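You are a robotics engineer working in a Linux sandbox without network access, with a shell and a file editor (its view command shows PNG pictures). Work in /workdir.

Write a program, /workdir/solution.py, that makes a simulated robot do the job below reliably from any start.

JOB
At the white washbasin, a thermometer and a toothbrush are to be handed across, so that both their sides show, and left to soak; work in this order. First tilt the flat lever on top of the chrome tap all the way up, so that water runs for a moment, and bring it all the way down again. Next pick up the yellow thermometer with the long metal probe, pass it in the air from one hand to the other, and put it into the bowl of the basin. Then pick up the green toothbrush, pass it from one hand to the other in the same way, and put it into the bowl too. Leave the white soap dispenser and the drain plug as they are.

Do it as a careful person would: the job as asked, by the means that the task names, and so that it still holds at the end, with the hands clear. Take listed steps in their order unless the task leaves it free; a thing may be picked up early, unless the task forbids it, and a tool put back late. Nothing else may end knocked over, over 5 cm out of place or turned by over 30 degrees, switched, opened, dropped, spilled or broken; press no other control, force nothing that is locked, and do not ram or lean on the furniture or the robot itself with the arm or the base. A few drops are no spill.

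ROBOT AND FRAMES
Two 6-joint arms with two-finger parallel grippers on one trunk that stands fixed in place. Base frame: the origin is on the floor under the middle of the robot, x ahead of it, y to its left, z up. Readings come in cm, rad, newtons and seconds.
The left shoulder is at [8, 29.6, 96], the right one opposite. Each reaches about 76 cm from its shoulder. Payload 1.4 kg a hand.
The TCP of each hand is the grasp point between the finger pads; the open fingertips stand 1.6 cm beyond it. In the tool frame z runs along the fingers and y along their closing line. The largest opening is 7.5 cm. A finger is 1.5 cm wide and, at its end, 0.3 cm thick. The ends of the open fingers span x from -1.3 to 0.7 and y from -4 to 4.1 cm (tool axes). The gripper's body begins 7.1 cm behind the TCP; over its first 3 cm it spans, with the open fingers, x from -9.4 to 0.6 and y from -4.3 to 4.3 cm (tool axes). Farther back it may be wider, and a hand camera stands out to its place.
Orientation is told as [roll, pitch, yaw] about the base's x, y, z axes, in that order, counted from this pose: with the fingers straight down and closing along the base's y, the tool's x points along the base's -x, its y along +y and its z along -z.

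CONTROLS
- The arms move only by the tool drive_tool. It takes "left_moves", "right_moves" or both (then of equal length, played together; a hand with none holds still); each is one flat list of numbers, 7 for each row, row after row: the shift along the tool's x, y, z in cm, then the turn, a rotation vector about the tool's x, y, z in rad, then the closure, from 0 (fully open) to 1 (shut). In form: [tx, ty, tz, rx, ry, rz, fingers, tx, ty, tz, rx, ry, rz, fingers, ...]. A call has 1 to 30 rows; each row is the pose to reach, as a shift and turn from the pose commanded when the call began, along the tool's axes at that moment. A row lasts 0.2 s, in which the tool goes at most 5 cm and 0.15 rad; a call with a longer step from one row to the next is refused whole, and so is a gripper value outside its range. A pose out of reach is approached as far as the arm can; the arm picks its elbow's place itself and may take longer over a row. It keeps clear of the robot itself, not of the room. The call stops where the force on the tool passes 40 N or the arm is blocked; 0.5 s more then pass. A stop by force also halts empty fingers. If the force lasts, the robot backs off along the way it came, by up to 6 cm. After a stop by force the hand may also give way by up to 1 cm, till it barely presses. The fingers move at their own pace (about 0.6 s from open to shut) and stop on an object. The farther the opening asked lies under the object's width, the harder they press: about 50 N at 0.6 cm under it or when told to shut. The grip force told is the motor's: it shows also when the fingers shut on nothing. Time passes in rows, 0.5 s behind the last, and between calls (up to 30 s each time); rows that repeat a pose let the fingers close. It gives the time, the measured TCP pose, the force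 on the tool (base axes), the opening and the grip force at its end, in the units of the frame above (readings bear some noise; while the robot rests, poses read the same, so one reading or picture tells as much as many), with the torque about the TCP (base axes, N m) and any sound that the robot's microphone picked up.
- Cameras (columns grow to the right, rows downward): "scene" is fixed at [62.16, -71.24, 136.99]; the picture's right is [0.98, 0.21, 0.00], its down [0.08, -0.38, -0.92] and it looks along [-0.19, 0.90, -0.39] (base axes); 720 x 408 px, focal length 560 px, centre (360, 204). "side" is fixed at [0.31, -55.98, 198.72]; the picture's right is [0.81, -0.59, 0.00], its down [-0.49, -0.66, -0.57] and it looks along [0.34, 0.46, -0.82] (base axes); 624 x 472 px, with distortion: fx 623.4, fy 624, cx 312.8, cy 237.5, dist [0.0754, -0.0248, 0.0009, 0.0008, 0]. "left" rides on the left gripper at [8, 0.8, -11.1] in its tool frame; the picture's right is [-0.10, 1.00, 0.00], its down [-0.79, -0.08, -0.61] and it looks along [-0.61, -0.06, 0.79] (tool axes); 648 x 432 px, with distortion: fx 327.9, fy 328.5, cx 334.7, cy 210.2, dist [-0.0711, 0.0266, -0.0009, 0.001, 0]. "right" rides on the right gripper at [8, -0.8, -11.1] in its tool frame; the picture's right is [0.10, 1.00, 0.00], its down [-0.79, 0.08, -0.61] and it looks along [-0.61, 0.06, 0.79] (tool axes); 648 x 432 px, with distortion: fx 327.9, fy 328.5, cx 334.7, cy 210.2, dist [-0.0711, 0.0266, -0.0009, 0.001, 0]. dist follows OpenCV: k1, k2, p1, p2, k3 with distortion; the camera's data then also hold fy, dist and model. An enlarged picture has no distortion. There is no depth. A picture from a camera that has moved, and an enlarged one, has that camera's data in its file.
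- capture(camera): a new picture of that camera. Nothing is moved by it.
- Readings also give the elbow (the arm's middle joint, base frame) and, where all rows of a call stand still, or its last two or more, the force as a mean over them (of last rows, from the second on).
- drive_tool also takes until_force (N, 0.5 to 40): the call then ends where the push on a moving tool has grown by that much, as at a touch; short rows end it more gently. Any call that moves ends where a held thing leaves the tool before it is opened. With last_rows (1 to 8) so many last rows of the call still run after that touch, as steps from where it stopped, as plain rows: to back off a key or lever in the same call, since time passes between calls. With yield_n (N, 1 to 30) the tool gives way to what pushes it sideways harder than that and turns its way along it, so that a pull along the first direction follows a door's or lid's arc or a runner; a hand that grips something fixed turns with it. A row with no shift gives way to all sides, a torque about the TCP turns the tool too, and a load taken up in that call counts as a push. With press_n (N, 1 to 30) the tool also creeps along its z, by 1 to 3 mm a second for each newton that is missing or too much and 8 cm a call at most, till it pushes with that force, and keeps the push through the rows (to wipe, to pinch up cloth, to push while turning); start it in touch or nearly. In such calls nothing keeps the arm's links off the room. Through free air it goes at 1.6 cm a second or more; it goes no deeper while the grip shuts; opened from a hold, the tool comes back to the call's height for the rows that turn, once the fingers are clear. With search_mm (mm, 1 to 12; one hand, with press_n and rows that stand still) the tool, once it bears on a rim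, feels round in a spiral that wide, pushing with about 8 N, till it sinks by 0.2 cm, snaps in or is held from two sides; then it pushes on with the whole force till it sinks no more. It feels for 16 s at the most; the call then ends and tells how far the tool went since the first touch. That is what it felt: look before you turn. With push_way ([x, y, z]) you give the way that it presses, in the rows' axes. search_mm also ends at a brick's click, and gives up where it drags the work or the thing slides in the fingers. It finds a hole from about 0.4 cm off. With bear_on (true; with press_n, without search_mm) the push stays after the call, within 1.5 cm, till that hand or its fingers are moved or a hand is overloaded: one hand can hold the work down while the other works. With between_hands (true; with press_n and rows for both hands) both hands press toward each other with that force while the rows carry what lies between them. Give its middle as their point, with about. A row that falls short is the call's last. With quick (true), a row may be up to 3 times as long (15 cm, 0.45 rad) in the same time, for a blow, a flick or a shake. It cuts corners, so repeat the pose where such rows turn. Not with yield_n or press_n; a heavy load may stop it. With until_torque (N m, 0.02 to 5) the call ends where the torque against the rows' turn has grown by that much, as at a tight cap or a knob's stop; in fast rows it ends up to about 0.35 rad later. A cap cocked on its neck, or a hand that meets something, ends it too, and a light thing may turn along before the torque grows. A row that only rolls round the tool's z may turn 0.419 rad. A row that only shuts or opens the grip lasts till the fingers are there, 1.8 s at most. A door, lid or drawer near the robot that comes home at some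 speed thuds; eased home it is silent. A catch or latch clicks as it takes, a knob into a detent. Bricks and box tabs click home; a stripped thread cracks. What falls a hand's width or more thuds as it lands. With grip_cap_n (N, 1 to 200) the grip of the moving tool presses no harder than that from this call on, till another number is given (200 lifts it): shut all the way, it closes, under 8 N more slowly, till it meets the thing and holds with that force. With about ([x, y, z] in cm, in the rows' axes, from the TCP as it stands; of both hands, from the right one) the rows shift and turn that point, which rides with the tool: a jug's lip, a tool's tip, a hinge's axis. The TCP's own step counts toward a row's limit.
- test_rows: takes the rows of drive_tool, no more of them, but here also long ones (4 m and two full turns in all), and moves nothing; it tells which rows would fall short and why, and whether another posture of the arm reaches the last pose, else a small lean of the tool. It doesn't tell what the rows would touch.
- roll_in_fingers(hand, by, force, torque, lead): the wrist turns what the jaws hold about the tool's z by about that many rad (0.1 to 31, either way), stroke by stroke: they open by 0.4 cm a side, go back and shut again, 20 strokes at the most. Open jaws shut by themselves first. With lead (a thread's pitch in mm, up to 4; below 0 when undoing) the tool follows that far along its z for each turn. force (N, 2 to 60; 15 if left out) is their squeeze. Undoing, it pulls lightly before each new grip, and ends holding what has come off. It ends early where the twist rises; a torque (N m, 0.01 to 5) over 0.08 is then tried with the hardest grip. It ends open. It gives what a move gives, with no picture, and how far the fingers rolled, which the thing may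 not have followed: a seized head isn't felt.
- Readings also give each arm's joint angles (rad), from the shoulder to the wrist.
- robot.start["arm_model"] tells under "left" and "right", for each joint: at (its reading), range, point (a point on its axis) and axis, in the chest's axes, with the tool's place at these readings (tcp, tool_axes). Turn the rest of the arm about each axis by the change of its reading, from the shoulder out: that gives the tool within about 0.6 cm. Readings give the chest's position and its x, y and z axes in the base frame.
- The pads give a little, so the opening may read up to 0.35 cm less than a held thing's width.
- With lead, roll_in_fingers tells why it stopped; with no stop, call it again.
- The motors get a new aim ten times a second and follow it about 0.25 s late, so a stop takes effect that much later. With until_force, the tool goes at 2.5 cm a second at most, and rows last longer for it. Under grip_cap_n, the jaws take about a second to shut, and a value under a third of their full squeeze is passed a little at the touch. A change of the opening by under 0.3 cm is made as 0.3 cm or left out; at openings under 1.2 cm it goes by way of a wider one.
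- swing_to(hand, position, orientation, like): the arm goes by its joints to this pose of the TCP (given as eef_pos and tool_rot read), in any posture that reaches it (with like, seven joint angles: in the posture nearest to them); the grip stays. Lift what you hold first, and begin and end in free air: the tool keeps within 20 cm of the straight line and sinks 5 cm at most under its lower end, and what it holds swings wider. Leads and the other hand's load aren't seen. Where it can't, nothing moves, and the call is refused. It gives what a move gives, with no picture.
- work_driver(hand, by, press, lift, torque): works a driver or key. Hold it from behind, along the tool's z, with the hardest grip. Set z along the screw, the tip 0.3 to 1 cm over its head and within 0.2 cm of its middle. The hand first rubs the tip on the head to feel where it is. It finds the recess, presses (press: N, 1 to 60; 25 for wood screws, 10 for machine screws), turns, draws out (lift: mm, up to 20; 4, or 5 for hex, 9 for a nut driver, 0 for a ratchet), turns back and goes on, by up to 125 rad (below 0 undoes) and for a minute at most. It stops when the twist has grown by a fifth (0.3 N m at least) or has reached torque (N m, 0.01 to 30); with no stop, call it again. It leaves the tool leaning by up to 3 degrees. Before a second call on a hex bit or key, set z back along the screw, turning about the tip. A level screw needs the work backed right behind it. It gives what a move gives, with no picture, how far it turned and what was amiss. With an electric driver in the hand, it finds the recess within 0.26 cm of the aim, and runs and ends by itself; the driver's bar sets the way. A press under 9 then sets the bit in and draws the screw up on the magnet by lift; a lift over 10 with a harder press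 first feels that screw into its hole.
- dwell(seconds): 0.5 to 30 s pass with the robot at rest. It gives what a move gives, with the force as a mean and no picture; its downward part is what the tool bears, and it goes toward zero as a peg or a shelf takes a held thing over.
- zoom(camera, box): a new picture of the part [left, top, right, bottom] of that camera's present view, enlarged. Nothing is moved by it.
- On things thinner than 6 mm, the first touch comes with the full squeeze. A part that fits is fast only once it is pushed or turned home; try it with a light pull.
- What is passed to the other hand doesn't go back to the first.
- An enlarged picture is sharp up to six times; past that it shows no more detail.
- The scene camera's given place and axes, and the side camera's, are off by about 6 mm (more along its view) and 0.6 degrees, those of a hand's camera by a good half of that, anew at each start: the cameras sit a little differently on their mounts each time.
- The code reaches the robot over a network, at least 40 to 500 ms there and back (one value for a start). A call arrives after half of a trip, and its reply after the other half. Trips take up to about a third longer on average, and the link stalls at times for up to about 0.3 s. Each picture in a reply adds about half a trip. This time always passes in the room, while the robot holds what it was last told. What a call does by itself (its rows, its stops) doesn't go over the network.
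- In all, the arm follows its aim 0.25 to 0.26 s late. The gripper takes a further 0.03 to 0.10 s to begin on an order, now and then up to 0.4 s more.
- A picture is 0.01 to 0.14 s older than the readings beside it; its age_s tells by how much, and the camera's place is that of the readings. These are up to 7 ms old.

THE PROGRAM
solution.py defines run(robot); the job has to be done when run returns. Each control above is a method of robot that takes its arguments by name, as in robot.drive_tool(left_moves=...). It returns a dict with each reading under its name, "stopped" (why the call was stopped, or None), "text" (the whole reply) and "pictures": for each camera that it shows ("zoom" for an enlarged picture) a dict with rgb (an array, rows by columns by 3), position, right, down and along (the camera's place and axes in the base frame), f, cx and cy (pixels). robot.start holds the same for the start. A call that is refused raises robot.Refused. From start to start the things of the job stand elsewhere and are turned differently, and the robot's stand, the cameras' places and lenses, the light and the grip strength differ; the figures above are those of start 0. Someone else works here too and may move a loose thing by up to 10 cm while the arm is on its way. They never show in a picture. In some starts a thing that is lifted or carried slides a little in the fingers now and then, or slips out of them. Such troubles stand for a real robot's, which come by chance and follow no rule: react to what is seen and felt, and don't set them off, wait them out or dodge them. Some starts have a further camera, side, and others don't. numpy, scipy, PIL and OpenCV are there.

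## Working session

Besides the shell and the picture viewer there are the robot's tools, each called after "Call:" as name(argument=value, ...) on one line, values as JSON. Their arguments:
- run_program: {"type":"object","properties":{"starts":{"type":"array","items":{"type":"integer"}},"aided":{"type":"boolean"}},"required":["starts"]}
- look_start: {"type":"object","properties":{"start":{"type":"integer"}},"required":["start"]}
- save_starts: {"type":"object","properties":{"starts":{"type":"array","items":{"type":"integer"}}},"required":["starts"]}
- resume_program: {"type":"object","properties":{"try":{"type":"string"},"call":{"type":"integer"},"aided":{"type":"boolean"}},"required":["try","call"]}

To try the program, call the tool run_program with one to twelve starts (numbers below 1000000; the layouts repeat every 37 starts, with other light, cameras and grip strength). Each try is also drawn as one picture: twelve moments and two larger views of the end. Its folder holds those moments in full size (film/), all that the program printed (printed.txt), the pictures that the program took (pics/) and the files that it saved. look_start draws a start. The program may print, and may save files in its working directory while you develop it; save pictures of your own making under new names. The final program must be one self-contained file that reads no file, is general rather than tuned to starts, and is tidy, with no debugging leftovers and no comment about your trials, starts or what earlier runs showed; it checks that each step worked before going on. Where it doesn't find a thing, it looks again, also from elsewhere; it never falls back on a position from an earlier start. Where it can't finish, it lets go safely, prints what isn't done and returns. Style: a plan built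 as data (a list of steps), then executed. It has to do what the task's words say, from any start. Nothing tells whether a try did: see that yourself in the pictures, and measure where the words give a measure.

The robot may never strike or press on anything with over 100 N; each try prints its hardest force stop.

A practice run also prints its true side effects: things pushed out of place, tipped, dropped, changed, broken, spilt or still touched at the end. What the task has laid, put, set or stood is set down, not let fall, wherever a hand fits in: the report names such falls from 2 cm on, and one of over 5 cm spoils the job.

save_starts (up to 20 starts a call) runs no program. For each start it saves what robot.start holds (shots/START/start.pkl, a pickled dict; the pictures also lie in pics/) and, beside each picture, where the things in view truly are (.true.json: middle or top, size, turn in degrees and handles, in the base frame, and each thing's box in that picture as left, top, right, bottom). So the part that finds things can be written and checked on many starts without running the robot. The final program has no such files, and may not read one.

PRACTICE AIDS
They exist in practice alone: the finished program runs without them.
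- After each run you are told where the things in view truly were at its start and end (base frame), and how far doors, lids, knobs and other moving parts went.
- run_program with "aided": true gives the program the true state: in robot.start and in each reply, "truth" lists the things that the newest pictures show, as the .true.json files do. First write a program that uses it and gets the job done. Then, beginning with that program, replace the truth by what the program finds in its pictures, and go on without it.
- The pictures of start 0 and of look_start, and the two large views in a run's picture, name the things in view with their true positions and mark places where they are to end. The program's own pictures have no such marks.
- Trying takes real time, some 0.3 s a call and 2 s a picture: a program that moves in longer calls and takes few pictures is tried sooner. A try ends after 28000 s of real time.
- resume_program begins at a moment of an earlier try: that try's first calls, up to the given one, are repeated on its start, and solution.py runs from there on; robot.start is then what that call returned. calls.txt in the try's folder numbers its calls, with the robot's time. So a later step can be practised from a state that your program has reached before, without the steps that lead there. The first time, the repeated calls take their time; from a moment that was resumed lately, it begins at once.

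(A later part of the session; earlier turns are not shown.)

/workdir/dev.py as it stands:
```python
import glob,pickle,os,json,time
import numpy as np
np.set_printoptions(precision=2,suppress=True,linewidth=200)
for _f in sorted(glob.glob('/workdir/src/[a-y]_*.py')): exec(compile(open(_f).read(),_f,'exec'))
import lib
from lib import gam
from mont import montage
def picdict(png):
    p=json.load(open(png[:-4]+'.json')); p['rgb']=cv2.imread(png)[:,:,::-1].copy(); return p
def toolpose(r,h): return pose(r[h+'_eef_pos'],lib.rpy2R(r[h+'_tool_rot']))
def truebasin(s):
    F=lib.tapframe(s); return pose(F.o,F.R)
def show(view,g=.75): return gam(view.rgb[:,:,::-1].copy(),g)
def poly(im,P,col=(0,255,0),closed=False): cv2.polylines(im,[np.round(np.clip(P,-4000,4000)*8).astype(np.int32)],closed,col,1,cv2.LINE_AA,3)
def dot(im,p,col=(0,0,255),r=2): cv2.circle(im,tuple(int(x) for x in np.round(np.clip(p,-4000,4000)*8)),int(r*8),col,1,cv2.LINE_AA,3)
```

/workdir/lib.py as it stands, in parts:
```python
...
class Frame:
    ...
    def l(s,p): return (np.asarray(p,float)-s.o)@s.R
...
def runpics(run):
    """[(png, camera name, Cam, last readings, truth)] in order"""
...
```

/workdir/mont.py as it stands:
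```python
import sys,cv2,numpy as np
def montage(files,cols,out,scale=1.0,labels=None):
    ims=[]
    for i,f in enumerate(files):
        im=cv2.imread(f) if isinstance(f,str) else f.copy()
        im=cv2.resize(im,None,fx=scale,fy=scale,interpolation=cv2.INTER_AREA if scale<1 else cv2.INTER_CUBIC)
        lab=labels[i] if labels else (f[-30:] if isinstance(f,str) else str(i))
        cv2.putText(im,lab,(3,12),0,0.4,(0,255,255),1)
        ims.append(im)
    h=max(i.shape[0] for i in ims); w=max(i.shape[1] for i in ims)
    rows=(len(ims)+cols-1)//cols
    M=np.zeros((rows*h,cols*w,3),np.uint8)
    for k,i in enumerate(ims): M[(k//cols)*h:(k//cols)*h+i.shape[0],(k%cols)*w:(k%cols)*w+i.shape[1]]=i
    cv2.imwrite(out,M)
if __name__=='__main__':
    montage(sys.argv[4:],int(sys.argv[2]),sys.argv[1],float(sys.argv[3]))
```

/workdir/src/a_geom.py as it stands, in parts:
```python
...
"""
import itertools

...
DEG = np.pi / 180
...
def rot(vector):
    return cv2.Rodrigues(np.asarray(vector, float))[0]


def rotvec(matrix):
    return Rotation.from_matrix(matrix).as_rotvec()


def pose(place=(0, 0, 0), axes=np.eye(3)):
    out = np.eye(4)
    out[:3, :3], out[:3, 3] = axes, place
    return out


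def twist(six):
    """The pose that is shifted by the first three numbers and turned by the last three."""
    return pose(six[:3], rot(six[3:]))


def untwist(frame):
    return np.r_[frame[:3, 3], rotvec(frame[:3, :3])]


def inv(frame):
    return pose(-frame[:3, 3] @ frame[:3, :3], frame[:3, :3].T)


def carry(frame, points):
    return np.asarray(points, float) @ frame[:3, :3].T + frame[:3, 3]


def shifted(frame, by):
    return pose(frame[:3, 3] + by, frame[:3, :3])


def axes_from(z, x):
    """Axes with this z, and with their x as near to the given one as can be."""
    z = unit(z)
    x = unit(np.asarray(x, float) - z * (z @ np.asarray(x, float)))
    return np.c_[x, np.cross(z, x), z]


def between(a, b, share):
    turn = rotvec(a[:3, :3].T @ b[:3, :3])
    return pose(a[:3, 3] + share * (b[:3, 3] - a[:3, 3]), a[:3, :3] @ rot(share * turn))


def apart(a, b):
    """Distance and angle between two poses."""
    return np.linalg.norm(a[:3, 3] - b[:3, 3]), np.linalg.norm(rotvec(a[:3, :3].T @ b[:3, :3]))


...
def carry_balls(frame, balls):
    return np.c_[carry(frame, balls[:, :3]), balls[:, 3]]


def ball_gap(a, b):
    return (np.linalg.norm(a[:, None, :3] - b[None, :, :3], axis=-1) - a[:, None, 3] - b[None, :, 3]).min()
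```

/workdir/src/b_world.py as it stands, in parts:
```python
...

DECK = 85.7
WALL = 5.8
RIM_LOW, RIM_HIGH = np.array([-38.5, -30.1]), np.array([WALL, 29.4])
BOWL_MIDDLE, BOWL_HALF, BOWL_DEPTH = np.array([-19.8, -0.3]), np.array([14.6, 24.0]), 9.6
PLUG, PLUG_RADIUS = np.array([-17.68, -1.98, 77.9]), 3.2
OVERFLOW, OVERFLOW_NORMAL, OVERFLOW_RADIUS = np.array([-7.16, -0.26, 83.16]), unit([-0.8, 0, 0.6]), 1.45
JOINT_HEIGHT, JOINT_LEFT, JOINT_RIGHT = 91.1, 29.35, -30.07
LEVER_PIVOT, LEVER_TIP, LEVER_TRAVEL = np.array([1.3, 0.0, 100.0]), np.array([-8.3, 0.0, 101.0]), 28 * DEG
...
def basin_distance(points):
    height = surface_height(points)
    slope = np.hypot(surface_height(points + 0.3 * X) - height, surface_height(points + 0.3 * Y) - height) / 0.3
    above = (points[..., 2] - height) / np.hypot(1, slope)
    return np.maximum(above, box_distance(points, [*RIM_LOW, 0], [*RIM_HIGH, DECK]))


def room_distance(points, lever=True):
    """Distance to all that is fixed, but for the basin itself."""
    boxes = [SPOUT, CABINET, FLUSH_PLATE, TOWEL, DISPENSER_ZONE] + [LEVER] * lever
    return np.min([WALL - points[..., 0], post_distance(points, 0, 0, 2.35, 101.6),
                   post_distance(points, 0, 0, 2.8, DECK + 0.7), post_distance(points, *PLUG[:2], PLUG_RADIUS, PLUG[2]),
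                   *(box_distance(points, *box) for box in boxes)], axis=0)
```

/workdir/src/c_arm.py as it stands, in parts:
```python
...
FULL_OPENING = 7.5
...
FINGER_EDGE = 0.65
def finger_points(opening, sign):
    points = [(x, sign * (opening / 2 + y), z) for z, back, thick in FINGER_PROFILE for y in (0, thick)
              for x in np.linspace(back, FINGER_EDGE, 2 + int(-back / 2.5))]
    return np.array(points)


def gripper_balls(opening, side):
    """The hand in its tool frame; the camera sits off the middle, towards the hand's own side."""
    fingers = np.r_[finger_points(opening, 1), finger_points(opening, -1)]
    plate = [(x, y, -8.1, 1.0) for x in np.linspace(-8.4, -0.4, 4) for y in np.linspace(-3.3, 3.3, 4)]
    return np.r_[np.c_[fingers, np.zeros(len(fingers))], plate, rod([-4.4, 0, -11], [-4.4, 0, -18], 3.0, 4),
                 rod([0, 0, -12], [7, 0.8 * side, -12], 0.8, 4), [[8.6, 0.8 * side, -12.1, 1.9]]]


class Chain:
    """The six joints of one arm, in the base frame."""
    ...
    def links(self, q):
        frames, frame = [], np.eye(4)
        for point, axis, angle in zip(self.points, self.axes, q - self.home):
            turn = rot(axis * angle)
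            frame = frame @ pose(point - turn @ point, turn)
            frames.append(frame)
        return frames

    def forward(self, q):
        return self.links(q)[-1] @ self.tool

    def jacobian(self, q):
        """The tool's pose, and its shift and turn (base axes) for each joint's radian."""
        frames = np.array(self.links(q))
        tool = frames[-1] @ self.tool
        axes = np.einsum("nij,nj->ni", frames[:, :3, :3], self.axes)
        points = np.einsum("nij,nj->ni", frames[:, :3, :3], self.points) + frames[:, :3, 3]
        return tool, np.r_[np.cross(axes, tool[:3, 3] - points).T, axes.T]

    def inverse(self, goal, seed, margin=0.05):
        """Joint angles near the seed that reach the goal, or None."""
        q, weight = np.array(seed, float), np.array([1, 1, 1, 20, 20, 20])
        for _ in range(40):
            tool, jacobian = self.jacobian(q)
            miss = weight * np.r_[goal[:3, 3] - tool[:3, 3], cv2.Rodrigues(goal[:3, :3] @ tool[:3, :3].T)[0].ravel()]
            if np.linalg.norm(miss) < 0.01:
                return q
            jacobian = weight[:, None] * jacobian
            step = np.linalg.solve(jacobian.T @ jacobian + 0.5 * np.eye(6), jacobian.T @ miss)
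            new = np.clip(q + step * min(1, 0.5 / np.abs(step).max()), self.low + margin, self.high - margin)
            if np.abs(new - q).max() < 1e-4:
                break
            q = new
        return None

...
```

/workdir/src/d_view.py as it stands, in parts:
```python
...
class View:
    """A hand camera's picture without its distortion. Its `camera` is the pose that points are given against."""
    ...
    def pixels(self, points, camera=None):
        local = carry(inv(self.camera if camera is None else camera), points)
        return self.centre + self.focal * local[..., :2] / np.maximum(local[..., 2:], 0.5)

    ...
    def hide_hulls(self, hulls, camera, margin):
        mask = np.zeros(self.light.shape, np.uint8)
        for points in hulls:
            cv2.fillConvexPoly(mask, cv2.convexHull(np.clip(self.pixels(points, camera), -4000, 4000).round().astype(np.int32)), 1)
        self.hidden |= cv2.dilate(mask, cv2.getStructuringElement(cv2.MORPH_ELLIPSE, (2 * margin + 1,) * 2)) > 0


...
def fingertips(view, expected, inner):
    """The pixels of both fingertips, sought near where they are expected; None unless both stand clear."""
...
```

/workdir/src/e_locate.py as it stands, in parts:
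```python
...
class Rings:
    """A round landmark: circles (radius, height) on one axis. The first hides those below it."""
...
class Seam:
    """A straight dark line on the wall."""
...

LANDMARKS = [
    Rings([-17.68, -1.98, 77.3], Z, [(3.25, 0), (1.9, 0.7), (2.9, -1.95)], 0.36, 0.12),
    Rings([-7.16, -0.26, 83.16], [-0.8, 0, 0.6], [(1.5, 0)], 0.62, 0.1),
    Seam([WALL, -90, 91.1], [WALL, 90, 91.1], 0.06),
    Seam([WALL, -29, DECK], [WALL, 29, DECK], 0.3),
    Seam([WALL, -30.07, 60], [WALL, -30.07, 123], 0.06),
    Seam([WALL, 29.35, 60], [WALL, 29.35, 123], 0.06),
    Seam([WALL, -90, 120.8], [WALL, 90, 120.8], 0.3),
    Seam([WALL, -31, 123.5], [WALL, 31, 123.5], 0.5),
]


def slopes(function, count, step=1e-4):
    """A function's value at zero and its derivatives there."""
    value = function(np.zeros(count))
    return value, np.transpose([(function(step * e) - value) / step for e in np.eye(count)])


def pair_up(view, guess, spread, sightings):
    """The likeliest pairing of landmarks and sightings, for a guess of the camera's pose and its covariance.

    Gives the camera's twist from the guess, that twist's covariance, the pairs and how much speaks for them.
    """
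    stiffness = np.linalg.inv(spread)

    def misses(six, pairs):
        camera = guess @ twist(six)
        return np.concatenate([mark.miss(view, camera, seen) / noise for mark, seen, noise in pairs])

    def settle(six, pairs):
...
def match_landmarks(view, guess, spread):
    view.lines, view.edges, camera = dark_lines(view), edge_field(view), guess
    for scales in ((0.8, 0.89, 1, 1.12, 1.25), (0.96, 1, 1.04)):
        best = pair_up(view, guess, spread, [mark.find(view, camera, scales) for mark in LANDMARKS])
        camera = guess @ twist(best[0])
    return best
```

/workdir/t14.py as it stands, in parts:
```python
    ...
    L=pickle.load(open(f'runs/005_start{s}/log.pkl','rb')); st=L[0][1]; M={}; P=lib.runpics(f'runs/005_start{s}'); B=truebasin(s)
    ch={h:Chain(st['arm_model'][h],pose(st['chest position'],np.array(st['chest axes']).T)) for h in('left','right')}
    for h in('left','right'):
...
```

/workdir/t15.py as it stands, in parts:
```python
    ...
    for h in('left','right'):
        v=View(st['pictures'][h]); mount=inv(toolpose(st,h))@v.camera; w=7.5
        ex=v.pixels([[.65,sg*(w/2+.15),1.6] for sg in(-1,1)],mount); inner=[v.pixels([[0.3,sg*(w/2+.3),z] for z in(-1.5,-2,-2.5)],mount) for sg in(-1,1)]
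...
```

```bash
cd /workdir && cat > t16.py <<'E'
from dev import *
from scipy.optimize import minimize
F,L=pickle.load(open('ba.pkl','rb')); fa=np.r_[1,1,1,[57.3]*3]; L0=np.diag(1/np.array([1,1,1,.06,.06,.06])**2); G={}
for f in F:
    if (f['s'],f['k']) in((1,5),(23,5),(18,5)): continue
    st=pickle.load(open(f"shots/{f['s']}/start.pkl",'rb')); ch=Chain(st['arm_model'][f['h']],pose(st['chest position'],np.array(st['chest axes']).T))
    T,J=ch.jacobian(f['q']); R=T[:3,:3]; f['J']=np.r_[R.T@J[:3],R.T@J[3:]]; fr=np.array(ch.links(f['q'])); ax=J[3:].T; pts=np.einsum("nij,nj->ni", fr[:, :3, :3], ch.points) + fr[:, :3, 3]
    ms=[(1,(pts[1]+pts[2])/2,1.0),(2,(pts[2]+pts[3])/2,1.0),(3,pts[4],.4),(5,carry(T,[-3,0,-10]),.9)]
    f['tau']=np.array([sum(m*ax[j]@np.cross(p-pts[j],-Z)/10 for l,p,m in ms if l>=j) for j in range(6)]); f['R']=R
    Ci=np.linalg.inv(f['C']); w,U=np.linalg.eigh(np.diag(1/fa)@(Ci-L0)@np.diag(1/fa)); w=np.maximum(w,1e-3); f['H']=(U*np.sqrt(w)).T@np.diag(fa)
    f['y']=(U/np.sqrt(w)).T@np.diag(1/fa)@Ci@f['e']; G.setdefault((f['s'],f['h']),[]).append(f)
print([ (f['k'],f['tau'].round(1)) for f in G[1,'right']+G[1,'left']][::2])
names='b0 b1 b2 b3 b4 b5 mt mr gt gr ell nt nr gq'.split()
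def kern(A,B,p):
    b=np.exp(p[:6]); mt,mr,gt,gr,ell,nt,nr,gq=np.exp(p[6:14]); D=lambda a,c:np.diag(np.repeat([a,c/57.3],3)**2)
    return np.block([[a['J']@np.diag((b/57.3)**2)@c['J'].T+D(mt,mr)+np.exp(-np.sum((a['q']-c['q'])**2)/2/ell**2)*(D(gt,gr)+(gq/57.3)**2*a['J'][:,3:]@c['J'][:,3:].T)+(a is c)*D(nt,nr) for c in B] for a in A])
from scipy.linalg import block_diag
def mean(f,p): return f['J']@(np.r_[0,p[14:19]]*f['tau']/57.3)
def nll(p):
    t=np.sum((p[:14]-p0[:14])**2)/8+np.sum(p[14:]**2)/2
    for A in G.values():
        H=block_diag(*[f['H'] for f in A]); y=np.concatenate([f['y']-f['H']@mean(f,p) for f in A]); K=H@kern(A,A,p)@H.T+.3*np.eye(len(y))
        t+=.5*(y@np.linalg.solve(K,y)+np.linalg.slogdet(K)[1])
    return t
p0=np.r_[np.log([.5,.5,.5,1,1,1,.3,1,.3,.7,1,.05,.1,.3]),np.zeros(5)]
o=minimize(nll,p0,method='L-BFGS-B',options=dict(maxiter=40)); p=o.x; print(nll(p0),o.fun); print(dict(zip(names,np.exp(p[:14]).round(2).tolist())),p[14:])
E
time python3 t16.py
```

```text
[(0, array([ 0. ,  6.6,  5.2,  0.8,  0.2, -0. ])), (2, array([0. , 7.3, 5.6, 1.5, 0. , 0.1])), (4, array([0. , 8.1, 5.8, 1.5, 0. , 0.1])), (13, array([ 0. ,  9.7,  4.9,  0.4,  0. , -0. ])), (8, array([ 0. ,  8.2,  5.4,  0.9, -0. ,  0. ])), (10, array([ 0. ,  9.8,  5.3,  0.8,  0.1, -0. ]))]
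471.0495017012656 401.9755745114054
{'b0': 0.36, 'b1': 1.39, 'b2': 1.27, 'b3': 2.08, 'b4': 1.08, 'b5': 2.02, 'mt': 0.09, 'mr': 1.15, 'gt': 0.24, 'gr': 0.1, 'ell': 1.81, 'nt': 0.13, 'nr': 0.1, 'gq': 0.05} [ 0.04  0.15  0.65 -0.51 -2.38]
real	0m17.083s
user	0m20.858s
sys	0m0.108s
```

```bash
cd /workdir
cat > t17.py <<'E'
from dev import *
import matplotlib; matplotlib.use('Agg'); import matplotlib.pyplot as plt
E
python3 t17.py 2>&1 | tail -1
cat > t17.py <<'E'
from dev import *
R=[]
for s in (1,5,12,18,23,30):
    L=pickle.load(open(f'runs/005_start{s}/log.pkl','rb')); st=L[0][1]; last=st; prev=L[0][2]
    ch={h:Chain(st['arm_model'][h],pose(st['chest position'],np.array(st['chest axes']).T)) for h in('left','right')}
    for tag,r,cmd in L[1:]:
        if 'left_eef_pos' not in r: continue
        for h in ch:
            if np.linalg.norm(cmd[h][0]-prev[h][0])>.01:
                q=np.array(r[h+'_joint angles'])[Chain.USED]; q0=np.array(last[h+'_joint angles'])[Chain.USED]; qc=ch[h].inverse(pose(*cmd[h]),q,0)
                if qc is not None: R.append((s,h,q-q0,qc-q))
        last=r; prev=cmd
for s in (1,5,12,23):
  for h in('left','right'):
    D=np.array([x[2] for x in R if x[:2]==(s,h)]); G=np.array([x[3] for x in R if x[:2]==(s,h)])*1000
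    print(s,h,' | '.join(f"+{np.mean(G[D[:,j]>.02,j]):.0f}~{np.std(G[D[:,j]>.02,j]):.0f} {np.mean(G[D[:,j]<-.02,j]):.0f}~{np.std(G[D[:,j]<-.02,j]):.0f}" for j in range(6)))
for x in R[:18]: print(x[1][0],x[2],(x[3]*1000).round())
E
python3 t17.py 2>/dev/null
```

```text
ModuleNotFoundError: No module named 'matplotlib'
1 left +5~1 -1~1 | +12~2 -11~3 | +8~2 -11~5 | +5~7 -10~2 | +5~4 -4~2 | +3~1 -3~2
1 right +3~1 -3~2 | +4~8 -10~3 | +3~1 -6~8 | +-1~9 -4~5 | +4~3 -6~3 | +3~4 -4~1
5 left +1~3 -3~1 | +11~4 -8~3 | +2~11 -7~6 | +9~8 -9~5 | +9~2 -9~4 | +5~4 -4~2
5 right +4~2 -5~2 | +9~3 -12~4 | +3~5 -8~9 | +9~5 -5~5 | +1~2 -10~2 | +6~3 -3~1
12 left +4~1 -4~0 | +11~1 -13~4 | +5~9 -8~8 | +10~6 -11~4 | +4~3 -4~5 | +8~2 -5~1
12 right +3~2 -6~1 | +10~4 -13~5 | +5~2 -10~11 | +5~6 -10~20 | +5~1 -8~3 | +14~17 -6~4
23 left +4~1 -3~1 | +9~1 -10~2 | +4~4 -4~4 | +1~3 -7~3 | +5~2 -5~2 | +5~2 -8~0
23 right +1~5 -5~2 | +11~4 -10~7 | +6~2 -11~4 | +26~31 -9~16 | +2~5 -9~1 | +10~14 -5~2
r [-0.   -0.01 -0.29  0.32 -0.    0.  ] [ -2. -16.  -9.   1.  -2.   2.]
r [ 0.02 -0.27  0.02 -0.31 -0.45 -0.62] [  1.  -7.  -4.  -2. -10.  -6.]
r [ 0.45  0.09 -0.11 -0.04  0.27  0.37] [  2.  15. -17.   3.   1.   0.]
r [-0.11 -0.05  0.81 -1.44 -0.22 -1.43] [ -2. -11.   4.  -6.  -2.  -4.]
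r [ 0.03  0.12 -0.1  -0.03  0.03  0.01] [  3.   9. -10.  -8.   5.   2.]
r [ 0.   -0.03 -0.08  0.11  0.    0.  ] [  3. -15.  -7.  10.   5.   2.]
r [-0.13 -0.35  0.46 -0.1  -0.12 -0.04] [-6. -5.  4. -2. -9. -3.]
r [-0.21  0.91 -1.95  1.95 -0.12  1.19] [ -4.  -6.   8. -15.  -7.  -2.]
l [ 0.07 -0.43  0.27 -0.09 -0.04 -0.71] [  6.  -9.   6. -11.  -4.  -2.]
l [ 0.06  0.28 -0.39 -0.17 -0.03  0.04] [ 6. 11. -7. -7. -3.  2.]
l [-0.01  0.09  0.09 -0.26  0.03 -0.05] [ -5.   9.   8. -10.  -0.  -6.]
l [ 0.06  0.25 -0.36  0.05  0.01  0.05] [ 4. 14. -7. 11.  2.  3.]
l [-0.04 -0.    0.04  0.09 -0.21  0.11] [ -1. -17.   7.  -5.  -6.   2.]
l [ 0.15 -0.22  0.06  0.2   0.09  0.11] [  3. -15.  11.   5.   5.   4.]
r [-0.24 -0.21  1.66 -2.65 -0.79  2.08] [ -2. -12.   1. -12.  -4.   9.]
l [ 0.1   0.28  0.59 -1.94 -0.21  1.82] [  4.  12.   8. -13.  -1.   5.]
l [-0.09 -0.53 -0.25  1.78  0.19 -1.8 ] [ -0.  -8. -18.  11.  11.  -1.]
r [ 0.55  0.05 -1.07  2.32  1.3  -1.67] [ 3. -1.  0.  1.  2. -3.]
```

```bash
cd /workdir && python3 - <<'E'
s=open('src/e_locate.py').read()
a=s.index('LANDMARKS = ['); b=s.index('def slopes')
s=s[:a]+'''LANDMARKS = [
    Rings(PLUG, Z, [(PLUG_RADIUS, 0), (1.9, 0.7), (2.9, -1.95)], 0.36, 0.1),
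    Rings([-6.28, -0.04, 82.27], [-0.8, 0, 0.6], [(1.5, 0)], 0.62, 0.08),
    Seam([WALL, -90, 91.11], [WALL, 90, 91.11], 0.05),
    Seam([WALL - 0.3, -29, 86.29], [WALL - 0.3, 29, 86.29], 0.18),
    Seam([WALL, -30.83, 60], [WALL, -30.83, 123], 0.08),
    Seam([WALL, 28.91, 60], [WALL, 28.91, 123], 0.06),
    Seam([WALL, -90, 120.48], [WALL, 90, 120.48], 0.15),
    Seam([WALL, -31, 124.95], [WALL, 31, 124.95], 0.35),
]


'''+s[b:]
open('src/e_locate.py','w').write(s)
s=open('src/b_world.py').read()
s=s.replace("WALL = 5.8\n","WALL = 5.83\n").replace("np.array([-17.68, -1.98, 77.9]), 3.2","np.array([-17.66, -2.0, 77.7]), 3.25")
s=''.join(l for l in s.splitlines(True) if not l.startswith(('OVERFLOW','JOINT_HEIGHT')))
s=s.replace("PLUG_RADIUS, PLUG[2]),","PLUG_RADIUS, PLUG[2] + 0.7),").replace("14.6, 24.0]), 9.6","14.6, 24.0]), 10.0")
open('src/b_world.py','w').write(s)
s=open('src/c_arm.py').read()
s=s.replace('''    def inverse(self, goal, seed, margin=0.05):
        """Joint angles near the seed that reach the goal, or None."""''','''    def inverse(self, goal, seed, offsets, margin=0.07):
        """Joint readings near the seed that reach the goal when the joints stand off by the offsets, or None."""''')
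s=s.replace("tool, jacobian = self.jacobian(q)\n            miss","tool, jacobian = self.jacobian(q + offsets)\n            miss")
open('src/c_arm.py','w').write(s)
E
cat > src/f_hand.py <<'E'


# ---------------------------------------------------------------- the two hands

class Stuck(Exception):
    """A step can't be finished."""


class Bearings:
    """A Kalman filter for where the basin stands and how far each arm's readings are off.

    Its state: the basin's x, y and turn; then for each hand six joint offsets, a twist of the tool and a shift of the camera.
    """
    BASIN_SPREAD = [7, 7, 9 * DEG]
    HAND_SPREAD = np.r_[np.array([0.5, 1.3, 1.3, 2.1, 1.3, 2.0]) * DEG, [0.25] * 3, [1.2 * DEG] * 3, [0.27] * 3]

    def __init__(self):
        self.state = np.r_[BASIN_AHEAD, np.zeros(30)]
        self.spread = np.diag(np.r_[self.BASIN_SPREAD, self.HAND_SPREAD, self.HAND_SPREAD] ** 2)
        self.found = False

    @staticmethod
    def basin(state):
        return pose([*state[:2], 0], rot(state[2] * Z))

    def learn(self, misses, gate=np.inf):
        """Take in a measurement, given as its misses (in standard deviations) for a state. Refuse it if it is too unlikely."""
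        state = self.state
        for _ in range(3):
            miss, slope = slopes(lambda nudge: misses(state + nudge), len(state))
            miss = miss + slope @ (self.state - state)
            scatter = slope @ self.spread @ slope.T + np.eye(len(miss))
            gain = np.linalg.solve(scatter, slope @ self.spread).T
            state = self.state - gain @ miss
        if miss @ np.linalg.solve(scatter, miss) > gate:
            return False
        self.state, self.spread = state, self.spread - gain @ scatter @ gain.T
        return True

    def loosen(self, first, by):
        """Let a hand's tool twist be less sure, as after a change of posture by so many radians."""
        part = np.arange(first + 6, first + 12)
        self.spread[part, part] += by * np.repeat([0.2, 0.35 * DEG], 3) ** 2


class Hand:
    """One arm with its gripper and camera. Poses are the true ones, in the basin's frame."""
    FRICTION = np.array([3.5, 10.5, 6.5, 7.5, 5.0, 4.5]) / 1000  # rad by which each joint trails its command
    APEX = np.array([[0.55, -0.22, 1.52], [0.55, 0.22, 1.52]])

    def __init__(self, cell, name):
        start = cell.robot.start
        self.cell, self.name, self.bearings = cell, name, cell.bearings
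        self.side, self.first = (1, 3) if name == "left" else (-1, 18)
        self.chain = Chain(start["arm_model"][name], pose(start["chest position"], np.transpose(start["chest axes"])))
        self.read(start)
        self.lead, self.opening, self.load, self.q_seen = np.zeros(6), FULL_OPENING, None, self.q
        self.mount = inv(self.chain.forward(self.q)) @ View(start["pictures"][name]).camera
        tcp = self.chain.forward(self.q)[:3, 3]
        self.bearings.learn(lambda state: (carry(self.bearings.basin(state), self.tool(state=state)[:3, 3]) - tcp) / 0.8)

    def read(self, reply):
        self.q = np.array(reply[self.name + "_joint angles"])[Chain.USED]
        self.width, self.squeeze = reply[self.name + "_grip_width"], reply[self.name + "_grip_force"]
        self.force = np.array(reply[self.name + "_contact_force"])

    def errors(self, state=None):
        """The basin's pose, the joint offsets, the tool's twist and the camera's mount."""
        state = self.bearings.state if state is None else state
        own = state[self.first:self.first + 15]
        return self.bearings.basin(state), own[:6], twist(own[6:12]), shifted(self.mount, own[12:])

    def tool(self, q=None, state=None):
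        basin, offsets, bend, _ = self.errors(state)
        return inv(basin) @ self.chain.forward((self.q if q is None else q) + offsets) @ bend

    def camera(self, state=None):
        return self.tool(state=state) @ self.errors(state)[3]

    def solve(self, goal, seed=None):
        basin, offsets, bend, _ = self.errors()
        seeds = [self.q, self.chain.home, self.chain.home + [0, 0.3, 0, -1.2, -0.5, 0]] if seed is None else [seed]
        return next((q for q in (self.chain.inverse(basin @ goal @ inv(bend), each, offsets) for each in seeds) if q is not None), None)

    def balls(self, q=None, opening=None):
        """The arm, the gripper and what it holds."""
        q = self.q if q is None else q
        basin, offsets, _, _ = self.errors()
        hand = gripper_balls(self.opening if opening is None else opening, self.side)
        hand = hand if self.load is None else np.r_[hand, self.load.balls(self.load.grip)]
        return np.r_[carry_balls(self.tool(q), hand), carry_balls(inv(basin), self.chain.balls(q + offsets))]

    # ------------------------------------------------------------ moving

    def drive(self, path, opening=None, rest=1, **options):
        """Run through joint readings, a row for each. Gives why the robot stopped early, or None."""
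        self.opening = self.opening if opening is None else opening
        closure = float(np.clip(1 - self.opening / FULL_OPENING, 0, 1))
        path, last = list(path) + [path[-1]] * rest, self.q
        for first in range(0, len(path), 30):
            origin, rows = inv(self.chain.forward(last + self.lead)), []
            for q in path[first:first + 30]:
                self.lead = np.clip(self.lead + np.clip(3 * (q - last), -0.015, 0.015), -self.FRICTION, self.FRICTION)
                rows += [*map(float, untwist(origin @ self.chain.forward(q + self.lead))), closure]
                last = q
            reply = self.cell.call("drive_tool", **{self.name + "_moves": rows}, **options)
            if reply["stopped"] or "out of reach" in reply["text"]:
                return reply["stopped"] or "out of reach"
        return None

    def rows(self, start, end, step):
        """Joint readings on a straight line between two, so close that each makes a row."""
        for count in itertools.count(max(1, int(np.abs(end - start).max() / 0.12))):
            path = np.linspace(start, end, count + 1)
            poses = [self.chain.forward(q) for q in path]
            if (np.array([apart(a, b) for a, b in zip(poses, poses[1:])]).max(0) < [step, 0.11]).all():
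                return list(path[1:])

    def slide(self, goal, step=1.5, **options):
        """Go straight to a pose close by."""
        start, path = self.tool(), [self.q]
        distance, angle = apart(start, goal)
        count = 1 + int(max(distance / step, angle / 0.1))
        for share in np.linspace(0, 1, count + 1)[1:]:
            q = self.solve(between(start, goal, share), path[-1])
            if q is not None:
                path += self.rows(path[-1], q, 3.5)
            elif share == 1:
                return "out of reach"
        return self.drive(path[1:], **options)

    def settle(self, goal, within=0.2, tries=3, **options):
        """Slide to a pose, and again while the joints' friction leaves the tool off it."""
        for _ in range(tries):
            stopped = self.slide(goal, **options)
            distance, angle = apart(self.tool(), goal)
            if stopped or (distance < within and angle < 0.1 * within):
                return stopped
        return None

    def set_opening(self, opening, **options):
        return self.drive([self.q], opening, rest=3, **options)

    def route(self, end, margin):
        """Joint readings to pass through on a free way to the end, or None."""
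        others = self.cell.obstacles(self)
        needed = np.minimum(margin, np.minimum(*(self.cell.room(self.balls(q), others) for q in (self.q, end))) - 0.25)

        def free(start, stop):
            count = 2 + int(np.abs(stop - start).max() / 0.035)
            return all((self.cell.room(self.balls(q), others) > needed).all() for q in np.linspace(start, stop, count)[1:])

        if free(self.q, end):
            return [end]
        backs = [[-6, 0, 3], [0, 0, 5], [-12, 0, 6], [-14, 8 * self.side, 0], [-20, 14 * self.side, 8]]
        leaves, arrives = ([via for via in (self.solve(shifted(self.tool(q), back), q) for back in backs)
                            if via is not None and free(q, via)] for q in (self.q, end))
        chance = np.random.default_rng(0)
        middles = np.clip((self.q + end) / 2 + chance.normal(0, 0.35, (60, 6)), self.chain.low + 0.1, self.chain.high - 0.1)
        ways = [[via] for via in leaves + arrives] + [[a, b] for a in leaves for b in arrives] + [[via] for via in middles]
        for way in sorted(ways, key=lambda vias: np.linalg.norm(np.diff([self.q, *vias, end], axis=0), axis=1).sum()):
            if all(free(a, b) for a, b in zip([self.q, *way], [*way, end])):
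                return way + [end]
        return None

    def travel(self, goal, opening=None, margin=2.0, step=3.0):
        """Go to a pose, clear of the room and the other arm. Tells whether the hand got there."""
        end = self.solve(goal)
        way = None if end is None else self.route(end, margin)
        if way is None:
            return False
        path = [q for a, b in zip([self.q, *way], way) for q in self.rows(a, b, step)]
        slowed = [path[-1] + share * (([self.q] + path)[-2] - path[-1]) for share in (0.45, 0.15, 0)]
        return self.drive(path[:-1] + slowed, opening) is None

    # ------------------------------------------------------------ looking

    def look(self):
        """Take a picture, and learn from it where the camera sits on the hand and where the hand is."""
        view = View(self.cell.call("capture", camera=self.name)["pictures"][self.name])
        if self.load is None:
            self.find_fingers(view)
        view.hide_hulls(gripper_hulls(self.width), self.errors()[3], 7)
        self.bearings.loosen(self.first, 0.2 + np.linalg.norm(self.q - self.q_seen))
        self.q_seen, guess = self.q, self.camera()
        _, slope = slopes(lambda nudge: untwist(inv(guess) @ self.camera(self.bearings.state + nudge)), len(self.bearings.state))
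        _, _, pairs, view.merit = match_landmarks(view, guess, slope @ self.bearings.spread @ slope.T)
        if len(pairs) >= (2 if self.bearings.found else 4) and view.merit > (8 if self.bearings.found else 25):
            self.bearings.learn(lambda state: pair_misses(view, self.camera(state), pairs))
            self.bearings.found = True
        view.pairs, view.camera = pairs, self.camera()
        return view

    def find_fingers(self, view):
        apexes = self.APEX + np.outer([-1, 1], Y) * self.width / 2
        mount = self.errors()[3]
        tips = fingertips(view, view.pixels(apexes, mount), [view.pixels(apex - np.outer([3, 3.5, 4], Z), mount) for apex in apexes])
        if tips is not None:
            self.bearings.learn(lambda state: (view.pixels(apexes, self.errors(state)[3]) - tips).ravel() / 1.5, gate=14)


class Cell:
    """The robot at the basin, and what it knows of the things there."""

    def __init__(self, robot):
        self.robot, self.bearings, self.things = robot, Bearings(), []
        self.left, self.right = Hand(self, "left"), Hand(self, "right")

    def call(self, control, **arguments):
        reply = getattr(self.robot, control)(**arguments)
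        if "left_joint angles" in reply:
            self.left.read(reply)
            self.right.read(reply)
        return reply

    def other(self, hand):
        return self.right if hand is self.left else self.left

    def obstacles(self, hand):
        lying = [thing.balls(thing.pose) for thing in self.things if thing.pose is not None and thing.holder is None]
        return np.concatenate([self.other(hand).balls(), *lying])

    @staticmethod
    def room(balls, others):
        """How far the balls keep from the room, from the basin and from other balls."""
        points, radii = balls[:, :3], balls[:, 3]
        return np.array([(room_distance(points) - radii).min(), (basin_distance(points) - radii).min(), ball_gap(balls, others)])
E
python3 - <<'E'
s=open('/workdir/src/e_locate.py').read()
s=s.replace('''    def misses(six, pairs):
        camera = guess @ twist(six)
        return np.concatenate([mark.miss(view, camera, seen) / noise for mark, seen, noise in pairs])
''','''    def misses(six, pairs):
        return pair_misses(view, guess @ twist(six), pairs)
''').replace('''def pair_up(''','''def pair_misses(view, camera, pairs):
    return np.concatenate([mark.miss(view, camera, seen) / noise for mark, seen, noise in pairs])


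def pair_up(''')
open('/workdir/src/e_locate.py','w').write(s)
s=open('/workdir/src/c_arm.py').read()
s=s.replace('''def gripper_balls(''','''def gripper_hulls(opening):
    body = np.array(list(itertools.product((-9.4, FINGER_EDGE), (-4.5, 4.5), (-7, -9))))
    return [finger_points(opening, 1), finger_points(opening, -1), body]


@functools.lru_cache(maxsize=64)
def gripper_balls(''')
open('/workdir/src/c_arm.py','w').write(s)
s=open('/workdir/src/a_geom.py').read().replace("import itertools","import functools\nimport itertools")
open('/workdir/src/a_geom.py','w').write(s)
s=open('/workdir/src/b_world.py').read().replace("DECK = 85.7\n","BASIN_AHEAD = [68.0, 1.0, 45 * DEG]  # where the robot first looks for the tap: its x, y and turn in the base frame\nDECK = 85.7\n")
open('/workdir/src/b_world.py','w').write(s)
E
cat > t18.py <<'E'
# replay the exploration pictures through the filter
from dev import *
class Fake:
    def __init__(s,run):
        L=pickle.load(open(run+'/log.pkl','rb')); s.start=L[0][1]
        for h in('left','right'): s.start['pictures'][h]=picdict(f'{run}/pics/000_{h}.png')
    def capture(s,camera): return dict(pictures={camera:picdict(s.png)})
Fb,_=pickle.load(open('ba.pkl','rb')); fa=np.r_[1,1,1,[57.3]*3]
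for s in(1,5,12,18,23,30):
    run=f'runs/005_start{s}'; rb=Fake(run); c=Cell(rb); B=truebasin(s)
    for k,(png,h,_,r,tr) in enumerate(lib.runpics(run)):
        if k==5: continue
        H=getattr(c,h); H.read(r); rb.png=png; before=H.camera(); t0=time.time(); v=H.look(); f=[f for f in Fb if (f['s'],f['k'])==(s,k)]
        d=lambda a,b:(untwist(H.mount@inv(a)@b@inv(H.mount))*fa).round(1)
        if s in(1,12,18): print(s,k,h[0],''.join(str(LANDMARKS.index(m)) for m,_,_ in v.pairs).ljust(7),round(v.merit),'step',d(before,v.camera),'vs BA',d(f[0]['T']@twist(f[0]['e'])@f[0]['mount'],v.camera) if f else '',round(time.time()-t0,1))
    print('basin',c.bearings.state[:3]*[1,1,57.3],B[:2,3],'mounts',c.bearings.state[15:18],c.bearings.state[30:])
E
python3 t18.py
```

```text
1 0 r 12346   44 step [ 0.  -2.2 -0.7  1.4 -2.5 -1.5] vs BA [-0.2  0.  -0.1  0.1  0.3  0. ] 0.9
1 1 r 12346   47 step [-0.   0.4  0.2 -0.2 -0.3 -0.2] vs BA [-0.  -0.   0.1  0.  -0.   0. ] 0.9
1 2 r 123567  57 step [-0.3 -0.1 -0.4 -0.1  0.7 -0. ] vs BA [-0.  -0.  -0.  -0.   0.1 -0.1] 1.6
1 3 r 123567  61 step [ 0.2 -0.1 -0.1 -0.1  0.3 -0.2] vs BA [ 0.3 -0.1 -0.1 -0.2 -0.3 -0.2] 1.5
1 4 r 123567  61 step [ 0.1  0.1 -0.  -0.1  0.1 -0. ] vs BA [ 0.1  0.   0.1  0.1 -0.2 -0.1] 0.9
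1 6 l 0235    25 step [ 0.   0.6  1.1 -1.6  5.3  1.4] vs BA [ 0.3  0.1  0.4 -0.8 -1.1  1. ] 0.8
1 7 l 023     28 step [ 0.   0.2  0.4 -0.1 -0.1  0.4] vs BA  0.8
1 8 l 023     34 step [-0.2 -0.  -0.1  0.2  0.2 -0.2] vs BA [ 0.1 -0.   0.1 -0.6 -0.8  0.6] 0.7
1 9 l 023     32 step [-0.   0.2 -0.1 -0.1  0.1  0.1] vs BA [-0.2 -0.2 -0.1 -0.5  0.1  0.1] 0.8
1 10 l 023     30 step [-0.   0.1  0.2  0.3  0.3 -0.2] vs BA [ 0.1  0.   0.  -0.1 -0.5  0.6] 0.7
1 11 l 267     19 step [-1.3  0.6  0.5 -2.6 -4.  -1. ] vs BA  0.7
1 12 r 012467  50 step [ 0.8  0.2  0.3 -0.6 -0.   0.1] vs BA [ 0.1  0.4 -0.1  0.4 -0.1  0.3] 0.8
1 13 r 0125    40 step [-0.2 -0.3  0.2  1.2 -0.4  0.1] vs BA [-0.   0.  -0.1  0.   0.1  0. ] 0.7
1 14 r 01      16 step [-0.1 -0.1  0.  -0.3 -0.   0.4] vs BA  0.6
basin [66.68  3.77 45.87] [66.6  3. ] mounts [ 0.05 -0.12  0.38] [0.28 0.1  0.1 ]
basin [66.41  2.61 44.61] [66.6  3. ] mounts [ 0.12 -0.03 -0.02] [-0.26 -0.17  0.03]
12 0 r 123456  51 step [ 0.6  2.8 -0.2 -0.9  0.2  0.3] vs BA [ 0.1  0.1  0.   0.1 -0.1  0. ] 1.0
12 1 r 123456  60 step [ 0.1 -0.1  0.   0.   0.3 -0.3] vs BA [ 0.2 -0.   0.2 -0.  -0.4 -0. ] 0.9
12 2 r 123567  60 step [-0.   0.3  0.1 -0.9  0.5 -0.1] vs BA [ 0.   0.1 -0.   0.1 -0.1  0. ] 1.0
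12 3 r 123567  59 step [ 0.2  0.1 -0.  -0.1  0.1  0.1] vs BA [-0.  -0.   0.  -0.  -0.1 -0.1] 1.0
12 4 r 123567  63 step [-0.   0.  -0.   0.1  0.   0.1] vs BA [-0.  0.  0.  0. -0.  0.] 1.0
12 6 l 235     22 step [-0.1 -0.4 -0.1 -4.8 -3.3 -5.7] vs BA [-0.2  0.  -0.1  0.3  0.5 -0.5] 0.6
12 7 l 0123    38 step [ 0.  -0.2 -0.5  0.4  0.7 -0.7] vs BA [ 0.2 -0.1  0.1 -0.5 -0.9  0.8] 0.7
12 8 l 023     29 step [ 0.2 -0.3 -0.1  0.3 -0.5  0.3] vs BA [ 0.1  0.1 -0.1  0.2  0.6 -0.6] 0.7
12 9 l 023     31 step [-0.1  0.1 -0.1 -0.2 -0.2 -0.1] vs BA [-0.4 -0.4 -0.2 -1.   1.2 -0.1] 0.8
12 10 l 023     25 step [ 0.4 -0.1  0.2  0.4  0.4  0.1] vs BA [ 0.1  0.2 -0.2  0.3  0.5 -1. ] 0.8
12 11 l 17      8 step [-0.  0. -0.  0.  0. -0.] vs BA  0.6
12 12 r 012346  57 step [ 0.1  0.4  0.2  0.3 -0.2  0.2] vs BA [ 0.1  0.1 -0.   0.1  0.   0.1] 0.9
12 13 r 0125    45 step [-0.4 -0.2 -0.2 -0.1 -0.3  0.3] vs BA [ 0.1  0.   0.1 -0.  -0.2  0. ] 0.7
12 14 r 012     26 step [-0.1  0.3 -0.3  0.4  0.8  0.3] vs BA  0.7
basin [70.22 -0.62 44.48] [70.1 -0.6] mounts [0.48 0.07 0.23] [ 0.04  0.35 -0.2 ]
18 0 r 12345   37 step [-0.2 -2.4 -0.5  0.2 -2.   0.9] vs BA [-0.1  0.1 -0.1  0.1  0.2  0. ] 0.8
18 1 r 1236    44 step [ 0.2  0.3  0.3 -0.2 -0.  -0.1] vs BA [ 0.   0.1  0.1  0.2 -0.1  0.2] 0.8
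18 2 r 123567  59 step [-0.5  0.  -0.3  0.1  0.6 -0.3] vs BA [-0.3  0.1  0.2  0.3  0.   0. ] 1.0
18 3 r 123567  60 step [ 0.2 -0.1 -0.1  0.   0.2  0. ] vs BA [-0.4  0.1  0.4  0.2 -0.1  0.1] 0.8
18 4 r 123567  62 step [ 0.2 -0.  -0.1 -0.2  0.1 -0.2] vs BA [-0.1  0.   0.1  0.   0.  -0. ] 0.7
18 6 l 235     25 step [ 0.5 -0.3 -0.  -2.  -0.6 -2.6] vs BA [ 0.3  0.   0.1 -0.2 -0.5  0.7] 0.7
18 7 l 0123    40 step [-0.1  0.1  0.1  0.6  1.2 -0.8] vs BA [ 0.  -0.1 -0.2 -0.1  0.6 -0.4] 0.8
18 8 l 023     35 step [ 0.  -0.2 -0.   0.4 -0.2  0.2] vs BA [ 0.1 -0.  -0.3  0.   0.9 -0.8] 0.8
18 9 l 0123    43 step [-0.   0.3 -0.  -0.2 -0.1  0. ] vs BA [-0.  -0.  -0.1 -0.1  1.2 -0.9] 0.8
18 10 l 0123    41 step [ 0.  -0.2 -0.  -0.1  0.1  0.3] vs BA [ 0.1 -0.3 -0.4 -0.4  0.7 -1.2] 0.8
18 11 l 17      11 step [-0.3 -0.3  0.1  0.2 -0.4  0.2] vs BA  0.8
18 12 r 012467  59 step [ 0.1  0.3  0.2 -0.   0.6 -0. ] vs BA [ 0.1  0.5 -0.1  0.6 -0.1  0.3] 1.0
18 13 r 01235   45 step [-0.2 -0.5  0.1  0.  -0.5  0.7] vs BA [ 0.  -0.1 -0.1  0.   0.1 -0. ] 0.7
18 14 r 01      17 step [-0.2  0.1 -0.  -0.5 -0.   0.5] vs BA  0.6
basin [66.96  3.36 45.24] [66.6  3. ] mounts [ 0.51 -0.2  -0.03] [-0.08 -0.2   0.16]
basin [65.75  3.04 44.9 ] [66.6  3. ] mounts [ 0.05  0.17 -0.34] [ 0.35  0.36 -0.05]
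basin [66.54  2.79 44.64] [66.6  3. ] mounts [-0.04  0.04  0.17] [-0.03 -0.07 -0.33]
```

```bash
cd /workdir && cat > src/h_tap.py <<'E'


# ---------------------------------------------------------------- the tap

FORK_OPENING = 2.4
FORK_AXES = axes_from([np.cos(15 * DEG), 0, -np.sin(15 * DEG)], -Y)


def facing_wall(place, pitch, turn=0.0):
    """A pose with the camera on the near side, the fingers pitched from straight down towards the wall."""
    return pose(place, rot(turn * DEG * Z) @ axes_from([np.sin(pitch * DEG), 0, -np.cos(pitch * DEG)], -X))


def find_basin(cell):
    hand = cell.right
    hand.slide(shifted(hand.tool(), 8 * Z), step=3)
    for place, pitch, turn in (([-33, 0, 106], 38, 0), ([-30, 7, 104], 25, -10), ([-36, -4, 107], 45, 15), ([-38, 6, 106], 40, -20)):
        if hand.travel(facing_wall(place, pitch, turn)):
            hand.look()
        if cell.bearings.found:
            return
    raise Stuck("the basin wasn't found")


def fork_pose(angle, way=0):
    """Where the fingers, one over the lever's end and one under it, hold it at this angle when pushing up (1) or down (-1)."""
    return pose(LEVER_PIVOT + rot(angle * Y) @ (LEVER_TIP - LEVER_PIVOT + 0.7 * X + 0.7 * way * Z), FORK_AXES)


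def lever_angle(hand, way):
    """The lever's angle, as the finger that pushes it tells."""
    tool = hand.tool()
    pad = carry(tool, np.outer(np.linspace(-4, FINGER_TIP, 29), Z) - way * np.sign(tool[2, 1]) * hand.width / 2 * Y) - LEVER_PIVOT
    radii = np.hypot(pad[:, 0], pad[:, 2])
    angles = np.arctan2(pad[:, 2], -pad[:, 0]) - np.arcsin((LEVER_TIP[2] - LEVER_PIVOT[2] - 0.3 * way) / radii)
    on_lever = radii <= max(np.linalg.norm(LEVER_TIP - LEVER_PIVOT), radii.min())
    return way * (way * angles[on_lever]).max()
E
cat > devtail.py <<'E'


# ======== development only
import pickle, time
np.set_printoptions(precision=2, suppress=True, linewidth=200)
LOG = []; TRUTH = {}; _call = Cell.call; _look = Hand.look; OUT = open('dbg.txt', 'w')
def dbg(*a): print(*a, file=OUT, flush=True)
def call(self, control, **arguments):
    reply = _call(self, control, **arguments)
    for t in reply.get('truth') or []: TRUTH[t['name']] = t
    self.now = reply.get('time', getattr(self, 'now', 0)); self.calls = getattr(self, 'calls', 0) + 1
    LOG.append((control, arguments, {k: v for k, v in reply.items() if k != 'pictures'}, self.bearings.state.copy(), self.bearings.spread.copy() if control != 'drive_tool' else None))
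    extra = [l[:160] for l in reply['text'].split('\n') if l and not l.startswith(('left_', 'right_', 'chest', 'time:', 'truth')) and 'joints allow' not in l]
    if extra and control not in ('capture', 'zoom'): dbg('   !', self.calls, reply.get('stopped'), extra)
    return reply
def look(self, *a, **k):
    before = self.tool(); v = _look(self, *a, **k); d = untwist(inv(before) @ self.tool())
    dbg('look', self.cell.calls, self.name, ''.join(str(LANDMARKS.index(m)) for m, _, _ in v.pairs), round(v.merit), 'at', self.tool()[:3, 3], 'step', d[:3], d[3:] / DEG)
    VIEWS.append(dict(call=self.cell.calls, hand=self.name, camera=v.camera, tool=self.tool(), width=self.width, mount=self.errors()[3], truth=dict(TRUTH)))
    return v
VIEWS = []; Cell.call = call; Hand.look = look
def save(): pickle.dump((LOG, VIEWS), open('dev.pkl', 'wb'))
def bforce(h): return h.force @ h.errors()[0][:3, :3]
E
cat > x1.py <<'E'
def run(robot):
    try: go(robot)
    finally: save()
def go(robot):
    c=Cell(robot); h=c.right; find_basin(c)
    now=lambda:TRUTH['basin tap lever']['now']
    dbg(h.travel(shifted(fork_pose(0),-8*FORK_AXES[:,2]),FORK_OPENING)); h.look()
    h.settle(shifted(fork_pose(0),-4*FORK_AXES[:,2])); h.look()
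    h.settle(shifted(fork_pose(0),-3*FORK_AXES[:,2])); dbg(h.tool()[:3,3]-shifted(fork_pose(0),-3*FORK_AXES[:,2])[:3,3])
    h.slide(fork_pose(0)); dbg(h.tool()[:3,3]-fork_pose(0)[:3,3],bforce(h)); h.look()
    for way in (1,-1):
        end=LEVER_TRAVEL*(way>0); stalls=0; a=lever_angle(h,way)
        for i in range(12):
            st=h.slide(shifted(fork_pose(np.clip(a+way*7*DEG,0,LEVER_TRAVEL),way),way*Z*max(0,way*(a+way*7*DEG-end))*9)); b,a=a,lever_angle(h,way)
            c.call('capture',camera='right')
            dbg(way,i,'est',round(a/DEG,1),'true',now(),'collar',TRUTH['basin tap collar']['now'],'F',bforce(h),'p',h.tool()[:3,3],'rot',rotvec(h.tool()[:3,:3]@FORK_AXES.T)/DEG,h.width,st)
            if abs(now()-end/DEG)<.7: stalls+=1
            if stalls>=3 or st: break
        h.look()
    h.settle(fork_pose(0)); dbg(bforce(h)); h.slide(shifted(fork_pose(0),-6*FORK_AXES[:,2])); h.look(); dbg(now())
E
cat > build.sh <<'E'
#!/bin/sh
# build.sh [extra files]: the program, with development tails if given
cd /workdir; cat src/[a-y]_*.py "$@" > solution.py; python3 -m py_compile solution.py
E
chmod +x build.sh; ./build.sh devtail.py x1.py
```

```text
(no output)
```

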